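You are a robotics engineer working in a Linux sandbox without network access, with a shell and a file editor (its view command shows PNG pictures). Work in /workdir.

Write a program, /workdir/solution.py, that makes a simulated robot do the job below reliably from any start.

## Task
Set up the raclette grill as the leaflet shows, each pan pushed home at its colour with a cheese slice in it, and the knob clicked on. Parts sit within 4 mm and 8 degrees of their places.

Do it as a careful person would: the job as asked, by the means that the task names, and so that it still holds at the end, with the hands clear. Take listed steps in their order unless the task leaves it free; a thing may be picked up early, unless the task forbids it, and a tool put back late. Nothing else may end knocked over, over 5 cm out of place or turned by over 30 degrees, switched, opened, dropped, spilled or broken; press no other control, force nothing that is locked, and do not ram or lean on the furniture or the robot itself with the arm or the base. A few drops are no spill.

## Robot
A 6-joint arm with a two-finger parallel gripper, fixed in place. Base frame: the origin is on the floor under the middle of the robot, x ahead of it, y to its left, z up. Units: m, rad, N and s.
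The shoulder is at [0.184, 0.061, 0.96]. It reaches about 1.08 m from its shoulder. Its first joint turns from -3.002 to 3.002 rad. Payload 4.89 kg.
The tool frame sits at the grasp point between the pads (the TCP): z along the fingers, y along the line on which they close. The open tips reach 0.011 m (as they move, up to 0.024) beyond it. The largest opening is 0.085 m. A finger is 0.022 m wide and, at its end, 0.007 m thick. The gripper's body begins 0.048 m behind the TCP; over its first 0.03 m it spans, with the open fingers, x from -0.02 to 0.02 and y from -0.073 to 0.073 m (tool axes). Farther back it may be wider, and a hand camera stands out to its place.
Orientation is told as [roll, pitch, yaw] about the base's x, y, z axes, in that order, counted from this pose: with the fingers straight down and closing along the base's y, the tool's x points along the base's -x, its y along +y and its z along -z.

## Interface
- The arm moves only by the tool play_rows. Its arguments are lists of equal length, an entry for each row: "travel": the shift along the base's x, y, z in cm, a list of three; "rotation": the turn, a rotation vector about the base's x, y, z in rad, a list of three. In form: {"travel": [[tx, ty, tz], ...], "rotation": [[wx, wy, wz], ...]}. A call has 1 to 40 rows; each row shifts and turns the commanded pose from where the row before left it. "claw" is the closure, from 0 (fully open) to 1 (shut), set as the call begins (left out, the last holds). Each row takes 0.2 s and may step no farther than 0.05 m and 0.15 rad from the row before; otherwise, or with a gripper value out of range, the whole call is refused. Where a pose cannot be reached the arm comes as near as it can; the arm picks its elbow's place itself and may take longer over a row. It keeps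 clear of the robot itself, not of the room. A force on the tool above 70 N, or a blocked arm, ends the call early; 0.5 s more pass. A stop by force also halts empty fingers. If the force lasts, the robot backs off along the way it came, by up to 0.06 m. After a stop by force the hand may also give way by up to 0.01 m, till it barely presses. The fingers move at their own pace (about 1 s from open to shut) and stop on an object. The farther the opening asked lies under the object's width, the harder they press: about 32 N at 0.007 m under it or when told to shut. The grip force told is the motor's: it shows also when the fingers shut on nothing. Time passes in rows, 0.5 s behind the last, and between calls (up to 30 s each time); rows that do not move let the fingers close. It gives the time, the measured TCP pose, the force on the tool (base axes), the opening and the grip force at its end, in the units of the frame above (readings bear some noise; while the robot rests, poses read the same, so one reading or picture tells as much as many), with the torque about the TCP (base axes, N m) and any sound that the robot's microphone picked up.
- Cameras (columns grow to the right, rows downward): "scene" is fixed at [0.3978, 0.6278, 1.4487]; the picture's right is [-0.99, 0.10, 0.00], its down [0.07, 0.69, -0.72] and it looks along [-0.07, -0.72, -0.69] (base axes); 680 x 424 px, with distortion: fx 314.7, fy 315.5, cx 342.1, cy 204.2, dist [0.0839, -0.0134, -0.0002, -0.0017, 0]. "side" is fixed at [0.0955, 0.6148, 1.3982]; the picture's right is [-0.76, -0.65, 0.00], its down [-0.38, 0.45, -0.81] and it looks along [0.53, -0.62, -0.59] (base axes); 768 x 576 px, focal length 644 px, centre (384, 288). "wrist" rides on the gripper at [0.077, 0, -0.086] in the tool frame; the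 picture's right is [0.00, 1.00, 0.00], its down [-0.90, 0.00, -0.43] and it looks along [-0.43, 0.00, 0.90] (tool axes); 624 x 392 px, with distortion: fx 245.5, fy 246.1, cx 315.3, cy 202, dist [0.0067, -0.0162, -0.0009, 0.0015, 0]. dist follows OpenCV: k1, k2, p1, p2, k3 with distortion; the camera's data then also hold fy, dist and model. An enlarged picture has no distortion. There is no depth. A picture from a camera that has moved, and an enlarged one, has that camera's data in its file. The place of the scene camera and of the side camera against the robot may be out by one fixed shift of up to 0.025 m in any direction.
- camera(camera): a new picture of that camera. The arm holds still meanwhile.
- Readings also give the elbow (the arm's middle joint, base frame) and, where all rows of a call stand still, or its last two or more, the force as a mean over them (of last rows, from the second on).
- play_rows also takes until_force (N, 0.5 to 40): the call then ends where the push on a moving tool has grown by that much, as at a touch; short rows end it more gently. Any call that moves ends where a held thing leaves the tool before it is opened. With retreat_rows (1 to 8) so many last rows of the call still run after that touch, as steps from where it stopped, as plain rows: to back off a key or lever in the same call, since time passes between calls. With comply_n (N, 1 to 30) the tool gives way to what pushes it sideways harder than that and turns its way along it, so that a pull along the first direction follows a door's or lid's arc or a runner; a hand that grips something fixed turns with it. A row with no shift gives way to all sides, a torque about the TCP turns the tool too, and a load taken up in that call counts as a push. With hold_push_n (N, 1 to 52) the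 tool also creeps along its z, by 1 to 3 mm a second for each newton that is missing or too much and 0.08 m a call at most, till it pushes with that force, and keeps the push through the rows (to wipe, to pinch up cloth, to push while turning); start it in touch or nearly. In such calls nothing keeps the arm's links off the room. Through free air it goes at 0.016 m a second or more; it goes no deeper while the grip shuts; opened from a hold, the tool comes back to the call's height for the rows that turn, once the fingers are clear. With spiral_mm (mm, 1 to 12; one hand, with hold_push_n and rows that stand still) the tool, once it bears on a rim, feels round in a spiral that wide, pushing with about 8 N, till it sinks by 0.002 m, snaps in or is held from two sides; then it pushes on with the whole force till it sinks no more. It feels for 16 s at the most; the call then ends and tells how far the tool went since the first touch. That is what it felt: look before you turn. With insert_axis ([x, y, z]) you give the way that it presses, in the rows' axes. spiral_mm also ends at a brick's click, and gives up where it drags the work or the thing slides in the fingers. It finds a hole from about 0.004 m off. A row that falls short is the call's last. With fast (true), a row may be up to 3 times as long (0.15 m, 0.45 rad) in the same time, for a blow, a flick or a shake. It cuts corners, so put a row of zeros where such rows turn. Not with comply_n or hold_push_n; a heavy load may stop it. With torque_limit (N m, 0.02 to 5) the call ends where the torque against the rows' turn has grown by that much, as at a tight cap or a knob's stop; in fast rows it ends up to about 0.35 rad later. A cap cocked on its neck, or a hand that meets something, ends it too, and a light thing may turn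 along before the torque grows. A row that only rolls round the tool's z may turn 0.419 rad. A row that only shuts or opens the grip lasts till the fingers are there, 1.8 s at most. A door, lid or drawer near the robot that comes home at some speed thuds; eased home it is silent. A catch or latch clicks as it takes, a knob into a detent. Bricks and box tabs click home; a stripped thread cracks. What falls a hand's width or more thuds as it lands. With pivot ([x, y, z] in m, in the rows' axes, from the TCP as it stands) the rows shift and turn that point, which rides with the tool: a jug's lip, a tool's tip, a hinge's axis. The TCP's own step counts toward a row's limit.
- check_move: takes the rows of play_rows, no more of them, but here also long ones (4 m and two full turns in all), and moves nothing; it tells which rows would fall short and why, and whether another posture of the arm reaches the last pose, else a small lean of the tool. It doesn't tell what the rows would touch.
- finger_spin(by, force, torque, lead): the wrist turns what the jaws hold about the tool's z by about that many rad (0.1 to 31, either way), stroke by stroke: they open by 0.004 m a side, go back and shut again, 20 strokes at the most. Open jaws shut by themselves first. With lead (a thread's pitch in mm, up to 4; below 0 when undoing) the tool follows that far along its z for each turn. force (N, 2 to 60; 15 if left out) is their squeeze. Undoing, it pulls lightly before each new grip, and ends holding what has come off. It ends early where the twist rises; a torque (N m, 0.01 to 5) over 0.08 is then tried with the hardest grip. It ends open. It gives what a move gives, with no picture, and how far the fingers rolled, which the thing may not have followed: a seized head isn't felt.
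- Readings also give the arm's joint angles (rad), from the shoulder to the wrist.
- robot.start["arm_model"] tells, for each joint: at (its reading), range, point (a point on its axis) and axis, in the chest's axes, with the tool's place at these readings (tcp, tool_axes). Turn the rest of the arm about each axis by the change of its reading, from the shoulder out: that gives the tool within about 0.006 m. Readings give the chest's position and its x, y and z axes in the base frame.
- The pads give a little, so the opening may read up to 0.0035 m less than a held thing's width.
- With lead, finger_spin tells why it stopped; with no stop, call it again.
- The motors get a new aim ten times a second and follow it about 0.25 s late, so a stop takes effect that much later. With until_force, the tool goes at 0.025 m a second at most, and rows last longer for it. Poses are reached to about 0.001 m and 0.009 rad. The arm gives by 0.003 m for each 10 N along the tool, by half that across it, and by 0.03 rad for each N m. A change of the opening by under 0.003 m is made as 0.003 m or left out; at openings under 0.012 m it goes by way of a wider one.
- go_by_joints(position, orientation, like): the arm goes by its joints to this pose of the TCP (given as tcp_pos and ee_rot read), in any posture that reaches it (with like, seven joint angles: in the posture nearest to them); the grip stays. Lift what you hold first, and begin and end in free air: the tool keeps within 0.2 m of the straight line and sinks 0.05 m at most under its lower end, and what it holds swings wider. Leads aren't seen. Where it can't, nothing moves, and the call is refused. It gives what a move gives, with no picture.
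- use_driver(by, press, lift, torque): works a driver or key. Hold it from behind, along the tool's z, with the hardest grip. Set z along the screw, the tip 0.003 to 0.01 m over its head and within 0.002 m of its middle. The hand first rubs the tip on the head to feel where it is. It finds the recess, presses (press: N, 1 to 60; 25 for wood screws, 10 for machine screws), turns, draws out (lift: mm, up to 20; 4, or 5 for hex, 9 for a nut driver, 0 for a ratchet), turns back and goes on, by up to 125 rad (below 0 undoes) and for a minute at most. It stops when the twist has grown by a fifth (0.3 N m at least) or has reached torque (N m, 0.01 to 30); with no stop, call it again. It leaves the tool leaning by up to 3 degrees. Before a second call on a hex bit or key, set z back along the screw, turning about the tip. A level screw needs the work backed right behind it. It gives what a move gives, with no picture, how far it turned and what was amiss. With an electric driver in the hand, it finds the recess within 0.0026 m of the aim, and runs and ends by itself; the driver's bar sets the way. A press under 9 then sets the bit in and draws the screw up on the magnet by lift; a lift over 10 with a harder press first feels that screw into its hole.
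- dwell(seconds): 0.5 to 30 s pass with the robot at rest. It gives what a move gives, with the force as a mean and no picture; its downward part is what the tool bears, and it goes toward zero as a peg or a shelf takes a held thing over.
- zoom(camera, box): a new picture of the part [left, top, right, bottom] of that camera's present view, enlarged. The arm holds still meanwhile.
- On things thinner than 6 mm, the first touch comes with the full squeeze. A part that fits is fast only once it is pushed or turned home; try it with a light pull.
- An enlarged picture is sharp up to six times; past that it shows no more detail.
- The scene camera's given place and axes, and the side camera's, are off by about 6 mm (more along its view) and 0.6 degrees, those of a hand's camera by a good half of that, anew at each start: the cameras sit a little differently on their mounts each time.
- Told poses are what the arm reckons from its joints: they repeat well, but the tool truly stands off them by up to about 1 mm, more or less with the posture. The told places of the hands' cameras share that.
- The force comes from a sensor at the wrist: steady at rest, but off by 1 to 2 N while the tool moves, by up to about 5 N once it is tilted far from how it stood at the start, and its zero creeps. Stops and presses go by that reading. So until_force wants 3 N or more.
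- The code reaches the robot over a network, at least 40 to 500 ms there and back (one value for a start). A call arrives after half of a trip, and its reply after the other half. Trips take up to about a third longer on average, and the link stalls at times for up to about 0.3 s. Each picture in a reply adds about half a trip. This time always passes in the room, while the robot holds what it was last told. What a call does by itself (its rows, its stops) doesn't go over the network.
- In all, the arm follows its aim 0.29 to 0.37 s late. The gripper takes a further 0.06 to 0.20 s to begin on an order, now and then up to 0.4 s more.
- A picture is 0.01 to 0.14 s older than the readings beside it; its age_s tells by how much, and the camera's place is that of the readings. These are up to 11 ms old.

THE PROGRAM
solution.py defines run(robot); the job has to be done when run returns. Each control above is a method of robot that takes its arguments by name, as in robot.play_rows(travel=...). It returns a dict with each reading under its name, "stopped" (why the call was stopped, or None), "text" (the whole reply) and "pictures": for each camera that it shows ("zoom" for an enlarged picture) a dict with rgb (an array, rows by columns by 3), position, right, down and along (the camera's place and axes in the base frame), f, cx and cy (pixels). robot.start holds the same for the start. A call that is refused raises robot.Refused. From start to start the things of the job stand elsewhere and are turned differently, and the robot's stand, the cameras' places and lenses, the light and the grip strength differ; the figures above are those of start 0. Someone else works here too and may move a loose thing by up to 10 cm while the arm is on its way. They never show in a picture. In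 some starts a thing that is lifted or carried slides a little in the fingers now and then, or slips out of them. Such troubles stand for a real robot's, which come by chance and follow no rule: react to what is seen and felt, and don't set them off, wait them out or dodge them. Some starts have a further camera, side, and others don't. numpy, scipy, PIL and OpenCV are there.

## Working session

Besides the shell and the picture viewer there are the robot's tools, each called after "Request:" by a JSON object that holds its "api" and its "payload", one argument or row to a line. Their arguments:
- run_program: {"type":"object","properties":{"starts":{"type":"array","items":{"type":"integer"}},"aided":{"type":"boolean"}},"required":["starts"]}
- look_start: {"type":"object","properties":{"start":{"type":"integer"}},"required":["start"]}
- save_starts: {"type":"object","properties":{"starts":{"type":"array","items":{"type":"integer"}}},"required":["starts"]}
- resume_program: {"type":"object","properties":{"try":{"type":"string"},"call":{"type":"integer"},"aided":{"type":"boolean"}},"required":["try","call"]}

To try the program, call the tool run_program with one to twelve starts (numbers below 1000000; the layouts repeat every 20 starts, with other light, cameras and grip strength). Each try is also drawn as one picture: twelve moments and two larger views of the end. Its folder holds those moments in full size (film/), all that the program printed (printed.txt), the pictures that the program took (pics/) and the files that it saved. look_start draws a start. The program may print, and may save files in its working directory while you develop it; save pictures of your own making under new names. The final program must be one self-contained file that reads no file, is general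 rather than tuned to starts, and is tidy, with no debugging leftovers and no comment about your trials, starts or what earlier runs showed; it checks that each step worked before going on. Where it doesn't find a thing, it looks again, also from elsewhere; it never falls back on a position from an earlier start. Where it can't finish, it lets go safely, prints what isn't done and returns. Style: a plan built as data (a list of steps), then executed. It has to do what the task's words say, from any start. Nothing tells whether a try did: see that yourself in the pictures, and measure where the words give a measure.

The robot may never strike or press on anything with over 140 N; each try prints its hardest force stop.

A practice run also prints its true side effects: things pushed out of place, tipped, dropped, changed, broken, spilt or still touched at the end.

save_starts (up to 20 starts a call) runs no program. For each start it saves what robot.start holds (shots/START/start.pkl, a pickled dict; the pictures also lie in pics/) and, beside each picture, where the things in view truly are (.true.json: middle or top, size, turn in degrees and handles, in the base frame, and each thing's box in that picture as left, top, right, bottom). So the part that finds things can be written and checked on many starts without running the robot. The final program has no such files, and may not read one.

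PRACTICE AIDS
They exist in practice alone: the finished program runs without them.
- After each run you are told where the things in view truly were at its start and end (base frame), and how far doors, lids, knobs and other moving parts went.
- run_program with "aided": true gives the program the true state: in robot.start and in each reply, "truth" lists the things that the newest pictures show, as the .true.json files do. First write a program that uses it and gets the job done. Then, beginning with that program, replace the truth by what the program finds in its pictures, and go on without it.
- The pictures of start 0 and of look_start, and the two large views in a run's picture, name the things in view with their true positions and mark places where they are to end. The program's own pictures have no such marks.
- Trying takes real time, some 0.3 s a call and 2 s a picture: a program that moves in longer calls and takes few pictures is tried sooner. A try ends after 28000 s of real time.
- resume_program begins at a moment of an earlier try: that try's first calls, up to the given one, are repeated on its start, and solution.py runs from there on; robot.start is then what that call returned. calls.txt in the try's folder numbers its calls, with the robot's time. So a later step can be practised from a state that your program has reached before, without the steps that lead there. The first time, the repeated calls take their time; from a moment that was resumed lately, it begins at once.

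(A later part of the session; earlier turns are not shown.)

Request:
{"api": "run_program", "payload": {
  "starts": [160,161,164,165,166,167,168,169,170,171,172,173]
}}

```text
start 160: the program ran to its end; ended at 1170 s after 634 calls; force stops 0; side effects: none; picture: runs/033_start160/film.png
truly, at the start (base frame, m): raclette grill middle [0.597, -0.009, 0.784], turned -89.0 degrees; red raclette pan middle [0.479, 0.275, 0.755], turned 0.0 degrees; yellow raclette pan middle [0.558, 0.275, 0.755], turned 0.0 degrees; green raclette pan middle [0.637, 0.275, 0.755], turned 0.0 degrees; blue raclette pan middle [0.716, 0.275, 0.755], turned 0.0 degrees; raclette slice middle [0.493, 0.397, 0.771], turned -90.0 degrees; raclette slice middle [0.703, 0.397, 0.771], turned -90.0 degrees; raclette slice middle [0.563, 0.397, 0.771], turned -90.0 degrees; raclette slice middle [0.633, 0.397, 0.771], turned -90.0 degrees; ribbed plate middle [0.648, -0.3, 0.76], turned -90.0 degrees; pancake plate middle [0.511, -0.3, 0.76], turned -90.0 degrees; cheese scraper middle [0.662, -0.423, 0.802], turned -90.0 degrees; cheese scraper middle [0.606, -0.423, 0.802], turned -90.0 degrees; cheese scraper middle [0.55, -0.423, 0.802], turned -90.0 degrees; cheese scraper middle [0.494, -0.423, 0.802], turned -90.0 degrees; heat knob middle [0.723, -0.42, 0.756], turned -90.0 degrees
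truly, at the end (base frame, m): raclette grill middle [0.596, -0.009, 0.784], turned -89.0 degrees; red raclette pan middle [0.559, 0.093, 0.769], turned -89.0 degrees; yellow raclette pan middle [0.561, 0.024, 0.769], turned -89.0 degrees; green raclette pan middle [0.562, -0.045, 0.769], turned -89.0 degrees; blue raclette pan middle [0.563, -0.114, 0.769], turned -89.0 degrees; raclette slice middle [0.598, -0.113, 0.768], turned -179.0 degrees; raclette slice middle [0.594, 0.095, 0.768], turned -179.0 degrees; raclette slice middle [0.597, -0.043, 0.768], turned -179.0 degrees; raclette slice middle [0.597, 0.026, 0.768], turned -177.0 degrees; ribbed plate middle [0.596, 0.062, 0.828], turned -89.0 degrees; pancake plate middle [0.599, -0.078, 0.828], turned -89.0 degrees; cheese scraper middle [0.553, 0.145, 0.836], turned 1.0 degrees; cheese scraper middle [0.579, 0.145, 0.836], turned 1.0 degrees; cheese scraper middle [0.606, 0.146, 0.836], turned 1.0 degrees; cheese scraper middle [0.633, 0.148, 0.836], turned 1.0 degrees; heat knob middle [0.585, -0.164, 0.829], turned -90.0 degrees

start 161: the program ran to its end; ended at 1060 s after 631 calls; force stops 0; side effects: none; picture: runs/033_start161/film.png
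truly, at the start (base frame, m): raclette grill middle [0.468, 0.044, 0.784], turned -88.0 degrees; red raclette pan middle [0.38, 0.325, 0.755], turned 0.0 degrees; yellow raclette pan middle [0.459, 0.325, 0.755], turned 0.0 degrees; green raclette pan middle [0.538, 0.325, 0.755], turned 0.0 degrees; blue raclette pan middle [0.617, 0.324, 0.755], turned 0.0 degrees; raclette slice middle [0.393, 0.447, 0.771], turned -90.0 degrees; raclette slice middle [0.603, 0.447, 0.771], turned -90.0 degrees; raclette slice middle [0.463, 0.447, 0.771], turned -90.0 degrees; raclette slice middle [0.533, 0.447, 0.771], turned -90.0 degrees; ribbed plate middle [0.548, -0.25, 0.76], turned -90.0 degrees; pancake plate middle [0.411, -0.25, 0.76], turned -90.0 degrees; cheese scraper middle [0.562, -0.373, 0.802], turned -90.0 degrees; cheese scraper middle [0.506, -0.373, 0.802], turned -90.0 degrees; cheese scraper middle [0.45, -0.373, 0.802], turned -90.0 degrees; cheese scraper middle [0.394, -0.373, 0.802], turned -90.0 degrees; heat knob middle [0.623, -0.37, 0.756], turned -90.0 degrees
truly, at the end (base frame, m): raclette grill middle [0.468, 0.044, 0.784], turned -88.0 degrees; red raclette pan middle [0.428, 0.147, 0.769], turned -87.0 degrees; yellow raclette pan middle [0.43, 0.077, 0.769], turned -88.0 degrees; green raclette pan middle [0.433, 0.009, 0.769], turned -88.0 degrees; blue raclette pan middle [0.436, -0.06, 0.769], turned -88.0 degrees; raclette slice middle [0.471, -0.059, 0.768], turned -177.0 degrees; raclette slice middle [0.463, 0.148, 0.768], turned -176.0 degrees; raclette slice middle [0.468, 0.009, 0.768], turned -178.0 degrees; raclette slice middle [0.466, 0.077, 0.768], turned -178.0 degrees; ribbed plate middle [0.466, 0.115, 0.828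], turned -88.0 degrees; pancake plate middle [0.471, -0.025, 0.828], turned -88.0 degrees; cheese scraper middle [0.42, 0.199, 0.836], turned 2.0 degrees; cheese scraper middle [0.447, 0.2, 0.836], turned 2.0 degrees; cheese scraper middle [0.475, 0.198, 0.836], turned 2.0 degrees; cheese scraper middle [0.501, 0.201, 0.836], turned 3.0 degrees; heat knob middle [0.459, -0.111, 0.829], turned -88.0 degrees

start 164: the program ran to its end; ended at 1308 s after 638 calls; force stops 0; side effects: none; picture: runs/033_start164/film.png
truly, at the start (base frame, m): raclette grill middle [0.617, 0.047, 0.784], turned -85.0 degrees; red raclette pan middle [0.529, 0.325, 0.755], turned 0.0 degrees; yellow raclette pan middle [0.608, 0.325, 0.755], turned 0.0 degrees; green raclette pan middle [0.687, 0.325, 0.755], turned 0.0 degrees; blue raclette pan middle [0.766, 0.325, 0.755], turned 0.0 degrees; raclette slice middle [0.543, 0.447, 0.771], turned -90.0 degrees; raclette slice middle [0.753, 0.447, 0.771], turned -90.0 degrees; raclette slice middle [0.613, 0.447, 0.771], turned -90.0 degrees; raclette slice middle [0.683, 0.447, 0.771], turned -90.0 degrees; ribbed plate middle [0.716, -0.288, 0.76], turned 11.0 degrees; pancake plate middle [0.558, -0.261, 0.76], turned -89.0 degrees; cheese scraper middle [0.712, -0.38, 0.802], turned -89.0 degrees; cheese scraper middle [0.656, -0.381, 0.802], turned -89.0 degrees; cheese scraper middle [0.6, -0.383, 0.802], turned -89.0 degrees; cheese scraper middle [0.544, -0.384, 0.802], turned -89.0 degrees; heat knob middle [0.773, -0.375, 0.756], turned -89.0 degrees
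truly, at the end (base frame, m): raclette grill middle [0.617, 0.047, 0.784], turned -85.0 degrees; red raclette pan middle [0.572, 0.147, 0.769], turned -85.0 degrees; yellow raclette pan middle [0.578, 0.079, 0.769], turned -85.0 degrees; green raclette pan middle [0.584, 0.01, 0.769], turned -85.0 degrees; blue raclette pan middle [0.59, -0.06, 0.769], turned -85.0 degrees; raclette slice middle [0.624, -0.057, 0.768], turned -85.0 degrees; raclette slice middle [0.607, 0.152, 0.768], turned -175.0 degrees; raclette slice middle [0.619, 0.014, 0.768], turned -175.0 degrees; raclette slice middle [0.612, 0.082, 0.768], turned -175.0 degrees; ribbed plate middle [0.611, 0.116, 0.828], turned -85.0 degrees; pancake plate middle [0.624, -0.021, 0.828], turned -85.0 degrees; cheese scraper middle [0.562, 0.198, 0.836], turned 5.0 degrees; cheese scraper middle [0.588, 0.201, 0.836], turned 5.0 degrees; cheese scraper middle [0.615, 0.203, 0.836], turned 5.0 degrees; cheese scraper middle [0.643, 0.204, 0.836], turned 5.0 degrees; heat knob middle [0.616, -0.108, 0.829], turned -83.0 degrees

start 165: the program ran to its end; ended at 1091 s after 633 calls; force stops 0; side effects: none; picture: runs/033_start165/film.png
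truly, at the start (base frame, m): raclette grill middle [0.647, 0.098, 0.784], turned -91.0 degrees; red raclette pan middle [0.53, 0.375, 0.755], turned 0.0 degrees; yellow raclette pan middle [0.609, 0.375, 0.755], turned 0.0 degrees; green raclette pan middle [0.688, 0.374, 0.755], turned 0.0 degrees; blue raclette pan middle [0.767, 0.374, 0.755], turned 0.0 degrees; raclette slice middle [0.543, 0.497, 0.771], turned -90.0 degrees; raclette slice middle [0.753, 0.497, 0.771], turned -90.0 degrees; raclette slice middle [0.613, 0.497, 0.771], turned -90.0 degrees; raclette slice middle [0.683, 0.497, 0.771], turned -90.0 degrees; ribbed plate middle [0.697, -0.201, 0.76], turned -89.0 degrees; pancake plate middle [0.56, -0.202, 0.76], turned -89.0 degrees; cheese scraper middle [0.712, -0.324, 0.802], turned -89.0 degrees; cheese scraper middle [0.656, -0.324, 0.802], turned -89.0 degrees; cheese scraper middle [0.6, -0.325, 0.802], turned -89.0 degrees; cheese scraper middle [0.544, -0.325, 0.802], turned -89.0 degrees; heat knob middle [0.773, -0.32, 0.756], turned -89.0 degrees
truly, at the end (base frame, m): raclette grill middle [0.647, 0.098, 0.784], turned -91.0 degrees; red raclette pan middle [0.612, 0.202, 0.769], turned -91.0 degrees; yellow raclette pan middle [0.612, 0.132, 0.769], turned -91.0 degrees; green raclette pan middle [0.611, 0.063, 0.769], turned -91.0 degrees; blue raclette pan middle [0.61, -0.005, 0.769], turned -91.0 degrees; raclette slice middle [0.645, -0.005, 0.768], turned -91.0 degrees; raclette slice middle [0.647, 0.202, 0.768], turned -180.0 degrees; raclette slice middle [0.647, 0.063, 0.768], turned 180.0 degrees; raclette slice middle [0.647, 0.132, 0.768], turned 179.0 degrees; ribbed plate middle [0.649, 0.168, 0.828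], turned -91.0 degrees; pancake plate middle [0.647, 0.029, 0.828], turned -91.0 degrees; cheese scraper middle [0.607, 0.252, 0.836], turned -1.0 degrees; cheese scraper middle [0.634, 0.254, 0.836], turned -1.0 degrees; cheese scraper middle [0.661, 0.254, 0.836], turned -1.0 degrees; cheese scraper middle [0.688, 0.252, 0.836], turned -1.0 degrees; heat knob middle [0.63, -0.057, 0.829], turned -92.0 degrees

start 166: the program ran to its end; ended at 1261 s after 641 calls; force stops 0; side effects: none; picture: runs/033_start166/film.png
truly, at the start (base frame, m): raclette grill middle [0.676, 0.043, 0.784], turned -89.0 degrees; red raclette pan middle [0.579, 0.325, 0.755], turned 0.0 degrees; yellow raclette pan middle [0.658, 0.325, 0.755], turned 0.0 degrees; green raclette pan middle [0.737, 0.325, 0.755], turned 0.0 degrees; blue raclette pan middle [0.816, 0.325, 0.755], turned 0.0 degrees; raclette slice middle [0.593, 0.447, 0.771], turned -90.0 degrees; raclette slice middle [0.803, 0.447, 0.771], turned -90.0 degrees; raclette slice middle [0.663, 0.447, 0.771], turned -90.0 degrees; raclette slice middle [0.733, 0.447, 0.771], turned -90.0 degrees; ribbed plate middle [0.748, -0.25, 0.76], turned -90.0 degrees; pancake plate middle [0.611, -0.25, 0.76], turned -90.0 degrees; cheese scraper middle [0.762, -0.373, 0.802], turned -90.0 degrees; cheese scraper middle [0.706, -0.373, 0.802], turned -90.0 degrees; cheese scraper middle [0.65, -0.373, 0.802], turned -90.0 degrees; cheese scraper middle [0.594, -0.373, 0.802], turned -90.0 degrees; heat knob middle [0.823, -0.37, 0.756], turned -90.0 degrees
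truly, at the end (base frame, m): raclette grill middle [0.676, 0.043, 0.784], turned -89.0 degrees; red raclette pan middle [0.639, 0.146, 0.769], turned -89.0 degrees; yellow raclette pan middle [0.64, 0.077, 0.769], turned -89.0 degrees; green raclette pan middle [0.642, 0.008, 0.769], turned -89.0 degrees; blue raclette pan middle [0.643, -0.06, 0.769], turned -89.0 degrees; raclette slice middle [0.677, -0.059, 0.768], turned 91.0 degrees; raclette slice middle [0.674, 0.145, 0.768], turned -180.0 degrees; raclette slice middle [0.677, 0.007, 0.768], turned -89.0 degrees; raclette slice middle [0.675, 0.077, 0.768], turned -179.0 degrees; ribbed plate middle [0.675, 0.114, 0.828], turned -89.0 degrees; pancake plate middle [0.678, -0.026, 0.828], turned -89.0 degrees; cheese scraper middle [0.633, 0.198, 0.836], turned 1.0 degrees; cheese scraper middle [0.66, 0.199, 0.836], turned 1.0 degrees; cheese scraper middle [0.687, 0.199, 0.836], turned 1.0 degrees; cheese scraper middle [0.714, 0.198, 0.836], turned 1.0 degrees; heat knob middle [0.664, -0.112, 0.829], turned -88.0 degrees

start 167: the program ran to its end; ended at 1091 s after 638 calls; force stops 0; side effects: none; picture: runs/033_start167/film.png
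truly, at the start (base frame, m): raclette grill middle [0.553, 0.19, 0.784], turned -90.0 degrees; red raclette pan middle [0.428, 0.461, 0.755], turned 0.0 degrees; yellow raclette pan middle [0.507, 0.461, 0.755], turned 0.0 degrees; green raclette pan middle [0.586, 0.462, 0.755], turned 0.0 degrees; blue raclette pan middle [0.665, 0.462, 0.755], turned 0.0 degrees; raclette slice middle [0.441, 0.583, 0.771], turned -90.0 degrees; raclette slice middle [0.651, 0.584, 0.771], turned -90.0 degrees; raclette slice middle [0.511, 0.584, 0.771], turned -90.0 degrees; raclette slice middle [0.581, 0.584, 0.771], turned -90.0 degrees; ribbed plate middle [0.593, -0.112, 0.76], turned -88.0 degrees; pancake plate middle [0.456, -0.117, 0.76], turned -88.0 degrees; cheese scraper middle [0.612, -0.234, 0.802], turned -88.0 degrees; cheese scraper middle [0.556, -0.236, 0.802], turned -88.0 degrees; cheese scraper middle [0.5, -0.239, 0.802], turned -88.0 degrees; cheese scraper middle [0.444, -0.241, 0.802], turned -88.0 degrees; heat knob middle [0.677, -0.243, 0.756], turned -2.0 degrees
truly, at the end (base frame, m): raclette grill middle [0.553, 0.19, 0.784], turned -90.0 degrees; red raclette pan middle [0.518, 0.293, 0.769], turned -90.0 degrees; yellow raclette pan middle [0.518, 0.225, 0.769], turned -90.0 degrees; green raclette pan middle [0.518, 0.156, 0.769], turned -90.0 degrees; blue raclette pan middle [0.517, 0.086, 0.769], turned -90.0 degrees; raclette slice middle [0.551, 0.085, 0.768], turned -91.0 degrees; raclette slice middle [0.553, 0.294, 0.768], turned -179.0 degrees; raclette slice middle [0.552, 0.155, 0.768], turned 179.0 degrees; raclette slice middle [0.552, 0.225, 0.768], turned -180.0 degrees; ribbed plate middle [0.554, 0.261, 0.828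], turned -90.0 degrees; pancake plate middle [0.554, 0.12, 0.828], turned -90.0 degrees; cheese scraper middle [0.513, 0.346, 0.836], turned 0.0 degrees; cheese scraper middle [0.54, 0.344, 0.836], turned 0.0 degrees; cheese scraper middle [0.567, 0.345, 0.836], turned 0.0 degrees; cheese scraper middle [0.595, 0.345, 0.836], turned 0.0 degrees; heat knob middle [0.538, 0.035, 0.829], turned -5.0 degrees

start 168: the program ran to its end; ended at 1595 s after 803 calls; force stops 0; side effects: none; picture: runs/033_start168/film.png
truly, at the start (base frame, m): raclette grill middle [0.551, 0.196, 0.784], turned -84.0 degrees; red raclette pan middle [0.48, 0.475, 0.755], turned 0.0 degrees; yellow raclette pan middle [0.559, 0.475, 0.755], turned 0.0 degrees; green raclette pan middle [0.638, 0.474, 0.755], turned 0.0 degrees; blue raclette pan middle [0.717, 0.474, 0.755], turned 0.0 degrees; raclette slice middle [0.493, 0.597, 0.771], turned -90.0 degrees; raclette slice middle [0.703, 0.597, 0.771], turned -90.0 degrees; raclette slice middle [0.563, 0.597, 0.771], turned -90.0 degrees; raclette slice middle [0.633, 0.597, 0.771], turned -90.0 degrees; ribbed plate middle [0.648, -0.1, 0.76], turned -90.0 degrees; pancake plate middle [0.511, -0.1, 0.76], turned -90.0 degrees; cheese scraper middle [0.662, -0.223, 0.802], turned -90.0 degrees; cheese scraper middle [0.606, -0.223, 0.802], turned -90.0 degrees; cheese scraper middle [0.55, -0.223, 0.802], turned -90.0 degrees; cheese scraper middle [0.494, -0.223, 0.802], turned -90.0 degrees; heat knob middle [0.723, -0.22, 0.756], turned -90.0 degrees
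truly, at the end (base frame, m): raclette grill middle [0.551, 0.196, 0.784], turned -84.0 degrees; red raclette pan middle [0.505, 0.295, 0.769], turned -84.0 degrees; yellow raclette pan middle [0.512, 0.226, 0.769], turned -84.0 degrees; green raclette pan middle [0.52, 0.159, 0.769], turned -84.0 degrees; blue raclette pan middle [0.527, 0.09, 0.769], turned -84.0 degrees; raclette slice middle [0.561, 0.095, 0.768], turned 96.0 degrees; raclette slice middle [0.539, 0.299, 0.768], turned -174.0 degrees; raclette slice middle [0.555, 0.164, 0.768], turned -174.0 degrees; raclette slice middle [0.548, 0.233, 0.768], turned -172.0 degrees; ribbed plate middle [0.544, 0.265, 0.828], turned -84.0 degrees; pancake plate middle [0.559, 0.128, 0.828], turned -84.0 degrees; cheese scraper middle [0.494, 0.345, 0.836], turned 6.0 degrees; cheese scraper middle [0.521, 0.348, 0.836], turned 6.0 degrees; cheese scraper middle [0.547, 0.351, 0.836], turned 6.0 degrees; cheese scraper middle [0.574, 0.354, 0.836], turned 6.0 degrees; heat knob middle [0.552, 0.04, 0.829], turned -86.0 degrees

start 169: the program ran to its end; ended at 1219 s after 667 calls; force stops 0; side effects: none; picture: runs/033_start169/film.png
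truly, at the start (base frame, m): raclette grill middle [0.503, 0.04, 0.784], turned -90.0 degrees; red raclette pan middle [0.38, 0.325, 0.755], turned 0.0 degrees; yellow raclette pan middle [0.459, 0.325, 0.755], turned 0.0 degrees; green raclette pan middle [0.538, 0.325, 0.755], turned 0.0 degrees; blue raclette pan middle [0.617, 0.324, 0.755], turned 0.0 degrees; raclette slice middle [0.393, 0.447, 0.771], turned -90.0 degrees; raclette slice middle [0.603, 0.447, 0.771], turned -90.0 degrees; raclette slice middle [0.463, 0.447, 0.771], turned -90.0 degrees; raclette slice middle [0.533, 0.447, 0.771], turned -90.0 degrees; ribbed plate middle [0.548, -0.25, 0.76], turned -90.0 degrees; pancake plate middle [0.411, -0.25, 0.76], turned -90.0 degrees; cheese scraper middle [0.562, -0.373, 0.802], turned -90.0 degrees; cheese scraper middle [0.506, -0.373, 0.802], turned -90.0 degrees; cheese scraper middle [0.45, -0.373, 0.802], turned -90.0 degrees; cheese scraper middle [0.394, -0.373, 0.802], turned -90.0 degrees; heat knob middle [0.623, -0.37, 0.756], turned -90.0 degrees
truly, at the end (base frame, m): raclette grill middle [0.503, 0.04, 0.784], turned -90.0 degrees; red raclette pan middle [0.468, 0.142, 0.769], turned -90.0 degrees; yellow raclette pan middle [0.468, 0.075, 0.769], turned -90.0 degrees; green raclette pan middle [0.468, 0.005, 0.769], turned -90.0 degrees; blue raclette pan middle [0.468, -0.064, 0.769], turned -90.0 degrees; raclette slice middle [0.504, -0.064, 0.768], turned -180.0 degrees; raclette slice middle [0.504, 0.142, 0.768], turned -179.0 degrees; raclette slice middle [0.503, 0.005, 0.768], turned 179.0 degrees; raclette slice middle [0.503, 0.074, 0.768], turned 180.0 degrees; ribbed plate middle [0.504, 0.111, 0.828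], turned -90.0 degrees; pancake plate middle [0.504, -0.03, 0.828], turned -90.0 degrees; cheese scraper middle [0.462, 0.194, 0.836], turned 0.0 degrees; cheese scraper middle [0.489, 0.194, 0.836], turned 0.0 degrees; cheese scraper middle [0.516, 0.194, 0.836], turned 0.0 degrees; cheese scraper middle [0.543, 0.196, 0.836], turned 0.0 degrees; heat knob middle [0.488, -0.115, 0.829], turned -91.0 degrees

start 170: the program ran to its end; ended at 1301 s after 670 calls; force stops 0; side effects: none; picture: runs/033_start170/film.png
truly, at the start (base frame, m): raclette grill middle [0.581, 0.044, 0.784], turned -91.0 degrees; red raclette pan middle [0.479, 0.325, 0.755], turned 0.0 degrees; yellow raclette pan middle [0.558, 0.325, 0.755], turned 0.0 degrees; green raclette pan middle [0.637, 0.325, 0.755], turned 0.0 degrees; blue raclette pan middle [0.716, 0.325, 0.755], turned 0.0 degrees; raclette slice middle [0.493, 0.447, 0.771], turned -90.0 degrees; raclette slice middle [0.703, 0.447, 0.771], turned -90.0 degrees; raclette slice middle [0.563, 0.447, 0.771], turned -90.0 degrees; raclette slice middle [0.633, 0.447, 0.771], turned -90.0 degrees; ribbed plate middle [0.648, -0.25, 0.76], turned -90.0 degrees; pancake plate middle [0.511, -0.25, 0.76], turned -90.0 degrees; cheese scraper middle [0.662, -0.373, 0.802], turned -90.0 degrees; cheese scraper middle [0.606, -0.373, 0.802], turned -90.0 degrees; cheese scraper middle [0.55, -0.373, 0.802], turned -90.0 degrees; cheese scraper middle [0.494, -0.373, 0.802], turned -90.0 degrees; heat knob middle [0.723, -0.37, 0.756], turned -90.0 degrees
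truly, at the end (base frame, m): raclette grill middle [0.581, 0.044, 0.784], turned -91.0 degrees; red raclette pan middle [0.546, 0.148, 0.769], turned -91.0 degrees; yellow raclette pan middle [0.546, 0.079, 0.769], turned -90.0 degrees; green raclette pan middle [0.545, 0.011, 0.769], turned -91.0 degrees; blue raclette pan middle [0.544, -0.058, 0.769], turned -90.0 degrees; raclette slice middle [0.58, -0.059, 0.768], turned -179.0 degrees; raclette slice middle [0.581, 0.148, 0.768], turned -179.0 degrees; raclette slice middle [0.581, 0.01, 0.768], turned 179.0 degrees; raclette slice middle [0.582, 0.078, 0.768], turned 179.0 degrees; ribbed plate middle [0.583, 0.115, 0.828], turned -91.0 degrees; pancake plate middle [0.581, -0.026, 0.828], turned -91.0 degrees; cheese scraper middle [0.543, 0.2, 0.836], turned 0.0 degrees; cheese scraper middle [0.57, 0.197, 0.836], turned -1.0 degrees; cheese scraper middle [0.597, 0.2, 0.836], turned -1.0 degrees; cheese scraper middle [0.623, 0.199, 0.836], turned -1.0 degrees; heat knob middle [0.565, -0.111, 0.829], turned -91.0 degrees

start 171: the program ran to its end; ended at 1088 s after 642 calls; force stops 0; side effects: none; picture: runs/033_start171/film.png
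truly, at the start (base frame, m): raclette grill middle [0.653, 0.09, 0.784], turned -90.0 degrees; red raclette pan middle [0.52, 0.381, 0.755], turned -3.0 degrees; yellow raclette pan middle [0.599, 0.377, 0.755], turned -3.0 degrees; green raclette pan middle [0.677, 0.373, 0.755], turned -3.0 degrees; blue raclette pan middle [0.756, 0.368, 0.755], turned -3.0 degrees; raclette slice middle [0.54, 0.502, 0.771], turned -93.0 degrees; raclette slice middle [0.749, 0.491, 0.771], turned -93.0 degrees; raclette slice middle [0.61, 0.499, 0.771], turned -93.0 degrees; raclette slice middle [0.68, 0.495, 0.771], turned -93.0 degrees; ribbed plate middle [0.698, -0.2, 0.76], turned -90.0 degrees; pancake plate middle [0.561, -0.2, 0.76], turned -90.0 degrees; cheese scraper middle [0.712, -0.323, 0.802], turned -90.0 degrees; cheese scraper middle [0.656, -0.323, 0.802], turned -90.0 degrees; cheese scraper middle [0.6, -0.323, 0.802], turned -90.0 degrees; cheese scraper middle [0.544, -0.323, 0.802], turned -90.0 degrees; heat knob middle [0.773, -0.32, 0.756], turned -90.0 degrees
truly, at the end (base frame, m): raclette grill middle [0.653, 0.09, 0.784], turned -90.0 degrees; red raclette pan middle [0.617, 0.194, 0.769], turned -90.0 degrees; yellow raclette pan middle [0.617, 0.124, 0.769], turned -90.0 degrees; green raclette pan middle [0.616, 0.057, 0.769], turned -90.0 degrees; blue raclette pan middle [0.617, -0.013, 0.769], turned -90.0 degrees; raclette slice middle [0.652, -0.013, 0.768], turned -91.0 degrees; raclette slice middle [0.651, 0.194, 0.768], turned 179.0 degrees; raclette slice middle [0.651, 0.057, 0.768], turned -180.0 degrees; raclette slice middle [0.652, 0.124, 0.768], turned -179.0 degrees; ribbed plate middle [0.654, 0.161, 0.828],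 turned -90.0 degrees; pancake plate middle [0.654, 0.021, 0.828], turned -90.0 degrees; cheese scraper middle [0.612, 0.244, 0.836], turned 0.0 degrees; cheese scraper middle [0.639, 0.244, 0.836], turned 0.0 degrees; cheese scraper middle [0.666, 0.246, 0.836], turned 0.0 degrees; cheese scraper middle [0.693, 0.244, 0.836], turned 0.0 degrees; heat knob middle [0.638, -0.065, 0.829], turned -90.0 degrees

start 172: the program ran to its end; ended at 1381 s after 689 calls; force stops 0; side effects: none; picture: runs/033_start172/film.png
truly, at the start (base frame, m): raclette grill middle [0.503, 0.04, 0.784], turned -90.0 degrees; red raclette pan middle [0.379, 0.325, 0.755], turned 0.0 degrees; yellow raclette pan middle [0.458, 0.325, 0.755], turned 0.0 degrees; green raclette pan middle [0.537, 0.325, 0.755], turned 0.0 degrees; blue raclette pan middle [0.616, 0.325, 0.755], turned 0.0 degrees; raclette slice middle [0.393, 0.447, 0.771], turned -90.0 degrees; raclette slice middle [0.603, 0.447, 0.771], turned -90.0 degrees; raclette slice middle [0.463, 0.447, 0.771], turned -90.0 degrees; raclette slice middle [0.533, 0.447, 0.771], turned -90.0 degrees; ribbed plate middle [0.548, -0.25, 0.76], turned -90.0 degrees; pancake plate middle [0.412, -0.276, 0.76], turned 89.0 degrees; cheese scraper middle [0.562, -0.373, 0.802], turned -90.0 degrees; cheese scraper middle [0.506, -0.373, 0.802], turned -90.0 degrees; cheese scraper middle [0.45, -0.373, 0.802], turned -90.0 degrees; cheese scraper middle [0.394, -0.373, 0.802], turned -90.0 degrees; heat knob middle [0.623, -0.37, 0.756], turned -90.0 degrees
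truly, at the end (base frame, m): raclette grill middle [0.451, 0.054, 0.784], turned -87.0 degrees; red raclette pan middle [0.41, 0.156, 0.769], turned -87.0 degrees; yellow raclette pan middle [0.413, 0.088, 0.769], turned -87.0 degrees; green raclette pan middle [0.416, 0.019, 0.769], turned -87.0 degrees; blue raclette pan middle [0.419, -0.05, 0.769], turned -87.0 degrees; raclette slice middle [0.454, -0.047, 0.768], turned -178.0 degrees; raclette slice middle [0.445, 0.158, 0.768], turned -177.0 degrees; raclette slice middle [0.451, 0.02, 0.768], turned -177.0 degrees; raclette slice middle [0.448, 0.088, 0.768], turned -178.0 degrees; ribbed plate middle [0.449, 0.122, 0.828], turned -87.0 degrees; pancake plate middle [0.455, -0.014, 0.83], turned -87.0 degrees; cheese scraper middle [0.402, 0.207, 0.836], turned 3.0 degrees; cheese scraper middle [0.43, 0.208, 0.836], turned 3.0 degrees; cheese scraper middle [0.457, 0.21, 0.836], turned 3.0 degrees; cheese scraper middle [0.484, 0.209, 0.836], turned 3.0 degrees; heat knob middle [0.442, -0.102, 0.829], turned -89.0 degrees

start 173: the program ran to its end; ended at 1353 s after 704 calls; force stops 0; side effects: none; picture: runs/033_start173/film.png
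truly, at the start (base frame, m): raclette grill middle [0.603, -0.01, 0.784], turned -90.0 degrees; red raclette pan middle [0.48, 0.272, 0.755], turned 0.0 degrees; yellow raclette pan middle [0.559, 0.272, 0.755], turned 0.0 degrees; green raclette pan middle [0.638, 0.272, 0.755], turned 0.0 degrees; blue raclette pan middle [0.717, 0.272, 0.755], turned 0.0 degrees; raclette slice middle [0.493, 0.394, 0.771], turned -90.0 degrees; raclette slice middle [0.703, 0.395, 0.771], turned -90.0 degrees; raclette slice middle [0.563, 0.394, 0.771], turned -90.0 degrees; raclette slice middle [0.633, 0.394, 0.771], turned -90.0 degrees; ribbed plate middle [0.648, -0.3, 0.76], turned -90.0 degrees; pancake plate middle [0.511, -0.3, 0.76], turned -90.0 degrees; cheese scraper middle [0.662, -0.423, 0.802], turned -90.0 degrees; cheese scraper middle [0.606, -0.423, 0.802], turned -90.0 degrees; cheese scraper middle [0.55, -0.423, 0.802], turned -90.0 degrees; cheese scraper middle [0.494, -0.423, 0.802], turned -90.0 degrees; heat knob middle [0.723, -0.42, 0.756], turned -90.0 degrees
truly, at the end (base frame, m): raclette grill middle [0.603, -0.01, 0.784], turned -90.0 degrees; red raclette pan middle [0.567, 0.093, 0.769], turned -90.0 degrees; yellow raclette pan middle [0.568, 0.024, 0.769], turned -90.0 degrees; green raclette pan middle [0.568, -0.044, 0.769], turned -90.0 degrees; blue raclette pan middle [0.567, -0.113, 0.769], turned -90.0 degrees; raclette slice middle [0.602, -0.113, 0.768], turned -180.0 degrees; raclette slice middle [0.603, 0.093, 0.768], turned -179.0 degrees; raclette slice middle [0.603, -0.044, 0.768], turned -179.0 degrees; raclette slice middle [0.603, 0.023, 0.768], turned -91.0 degrees; ribbed plate middle [0.604, 0.061, 0.828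], turned -90.0 degrees; pancake plate middle [0.603, -0.08, 0.828], turned -90.0 degrees; cheese scraper middle [0.563, 0.146, 0.836], turned 0.0 degrees; cheese scraper middle [0.59, 0.144, 0.836], turned 0.0 degrees; cheese scraper middle [0.616, 0.144, 0.836], turned 0.0 degrees; cheese scraper middle [0.644, 0.146, 0.836], turned 0.0 degrees; heat knob middle [0.587, -0.165, 0.829], turned -91.0 degrees
```

```bash
cd /workdir; ls; cat dev/l.sh dev/r.sh dev/d.sh; wc -l src/*.py
```

```text
dev
pics
runs
shots
solution.py
src
start0
tools_view.py
v
#!/bin/bash
# brief log: only troubles
for d in /workdir/runs/$1*; do echo "== $(basename $d)"; grep -v '^$' $d/printed.txt | grep -E "^To |^Not|try [2-9]|FAIL|MISSING|UNDONE|Error|^end|heard.*thud|stopped" | cut -c1-${2:-150} | head -${3:-14}; done
#!/bin/bash
for d in /workdir/runs/$1*; do echo "== $(basename $d)"; grep -E "RESULT|DROP|SETUP|^To |Error|  drag|tumble|ASIDE|blocked" $d/printed.txt | sed -E 's/^ *//; s/^To [^:]*: (the )?//; s/^drag (\[[^]]*\]).*/drag\1/; s/^tumble ([^ ]*).*/tumble \1/; s/^choose ASIDE ([0-9]*).*/aside\1/; s/RESULT [0-9]* (.*)/=> \1@/; s/DROP //; s/ +/ /g' | tr '\n' '|' | sed 's/@|/\n/g' | cut -c1-${2:-260}; echo; done
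#!/bin/bash
for d in /workdir/runs/$1*; do echo "== $(basename $d)"; grep -v '^$' $d/printed.txt | grep -E "DROP|^To |^Not|Error|left the tool|no way \{|  drag" | sed 's/^To //; s/^ *//; s/stopped stopped in row//; s/; the commanded.*//' | grep -v "it slipped\|there is no way to grip" | cut -c1-${2:-150} | awk '{k=substr($0,1,38)} k!=p {print} {p=k}'; done
  134 src/10_geometry.py
   80 src/20_shapes.py
  279 src/30_vision.py
  147 src/40_arm.py
  164 src/50_kinds.py
  356 src/60_scene.py
  369 src/70_job.py
 1529 total
```

```bash
cd /workdir; dev/l.sh 033 140 8 2>&1 | head -150
```

```text
== 033_start160
      ! 867s stopped stopped in row 5: it sank and bears again, or is held from two sides; the commanded pose is now the measured one [ 585.
end 1169.8 cpu 92.76884386 
== 033_start161
      ! 258s stopped stopped in row 1: the held thing left the tool; the commanded pose is now the measured one [453.7 447.4 799.7]
      ! 788s stopped stopped in row 5: it sank and bears again, or is held from two sides; the commanded pose is now the measured one [ 457.
end 1060.0 cpu 89.787137705 
== 033_start164
      ! 315s stopped stopped in row 4: the held thing left the tool; the commanded pose is now the measured one [602.5 447.4 808.5]
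      ! 976s stopped stopped in row 5: it sank and bears again, or is held from two sides; the commanded pose is now the measured one [ 614.
end 1307.9 cpu 82.879081655 
== 033_start165
      ! 810s stopped stopped in row 5: it sank and bears again, or is held from two sides; the commanded pose is now the measured one [630.1
end 1091.0 cpu 88.519971932 
== 033_start166
      ! 302s stopped stopped in row 1: the held thing left the tool; the commanded pose is now the measured one [653.9 447.3 799.6]
      ! 929s stopped stopped in row 5: it sank and bears again, or is held from two sides; the commanded pose is now the measured one [ 664.
[1237s] set the ribbed plate on try 2
end 1261.2 cpu 122.313894473 
== 033_start167
      ! 390s stopped stopped in row 1: the held thing left the tool; the commanded pose is now the measured one [572.4 583.4 800.2]
      ! 805s stopped stopped in row 5: it sank and bears again, or is held from two sides; the commanded pose is now the measured one [537.3
end 1090.5 cpu 102.456346862 
== 033_start168
      ! 167s stopped stopped in row 33: the held thing left the tool; the commanded pose is now the measured one [619.8 480.5 823.4]
    FAIL holds slice v[17] sup 0.08(max 0.09) d [0. 0. 0.] [ 0.  0. -0.] 
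To lay a slice in the blue pan: it slipped out of the fingers.
    FAIL holds slice v[18] sup 0.08(max 0.09) d [0. 0. 0.] [ 0.  0. -0.] 
[179s] lay a slice in the blue pan try 2
      ! 643s stopped stopped in row 5: the held thing left the tool; the commanded pose is now the measured one [539.  426.7 835.2]
To push the yellow pan home: it slipped out of the fingers.
    UNDONE [-244.9   69.1  -13.9] [-0.  -0.  83.6]
== 033_start169
      ! 770s stopped stopped in row 5: the held thing left the tool; the commanded pose is now the measured one [ 456.7 -251.6  806.9]
To set the pancake plate on: it slipped out of the fingers.
    UNDONE [222.1 -91.5 -67.8] [ 0.  -0.  -0.1]
[777s] set the pancake plate on try 2
      ! 919s stopped stopped in row 5: it sank and bears again, or is held from two sides; the commanded pose is now the measured one [ 488.
end 1218.8 cpu 95.29456246 
== 033_start170
      ! 594s stopped stopped in row 1: the held thing left the tool; the commanded pose is now the measured one [694.4 447.6 800.8]
      ! 597s stopped stopped in row 2: the held thing left the tool; the commanded pose is now the measured one [694.5 447.4 804.4]
      ! 918s stopped stopped in row 5: it sank and bears again, or is held from two sides; the commanded pose is now the measured one [ 565.
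      ! 963s stopped stopped in row 6: the held thing left the tool; the commanded pose is now the measured one [ 493.3 -373.7  896.7]
To stand scraper 1 in its slot: it slipped out of the fingers.
    UNDONE [-125.2 -573.   -33.9] [ -0.   -0.  -89.7]
[969s] stand scraper 1 in its slot try 2
end 1300.4 cpu 133.88433076 
== 033_start171
      ! 791s stopped stopped in row 5: it sank and bears again, or is held from two sides; the commanded pose is now the measured one [637.2
[1068s] set the ribbed plate on try 2
end 1088.1 cpu 100.524713841 
== 033_start172
    FAIL study grill v[21, 22] sup 0.18(max 0.24) d [0. 0. 0.] [-0.  0. -0.] 
    FAIL study grill v[23, 24] sup 0.14(max 0.35) d [0. 0. 0.] [-0.  0. -0.] 
    UNDONE [-2.5  0.5  0. ] [-0.  -0.   0.2]
[395s] lay a slice in the green pan try 2
      ! 1051s stopped stopped in row 5: it sank and bears again, or is held from two sides; the commanded pose is now the measured one [ 442
end 1380.4 cpu 96.420945298 
== 033_start173
    FAIL carry yellow v[40] sup 0.27(max 0.48) d [0. 0. 0.] [-0.  0. -0.] 
To lay a slice in the yellow pan: the yellow pan is not where it was.
    UNDONE [78.  87.9 20.9] [  0.3 -90.    0.3]
[469s] lay a slice in the yellow pan try 2
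    FAIL study yellow v[42, 43] sup 0.05(max 0.30) d [0. 0. 0.] [-0.  0. -0.] 
    FAIL study yellow v[44, 45] sup 0.06(max 0.33) d [0. 0. 0.] [-0.  0. -0.] 
      ! 1052s stopped stopped in row 5: it sank and bears again, or is held from two sides; the commanded pose is now the measured one [ 587
end 1353.2 cpu 120.673031187 
```

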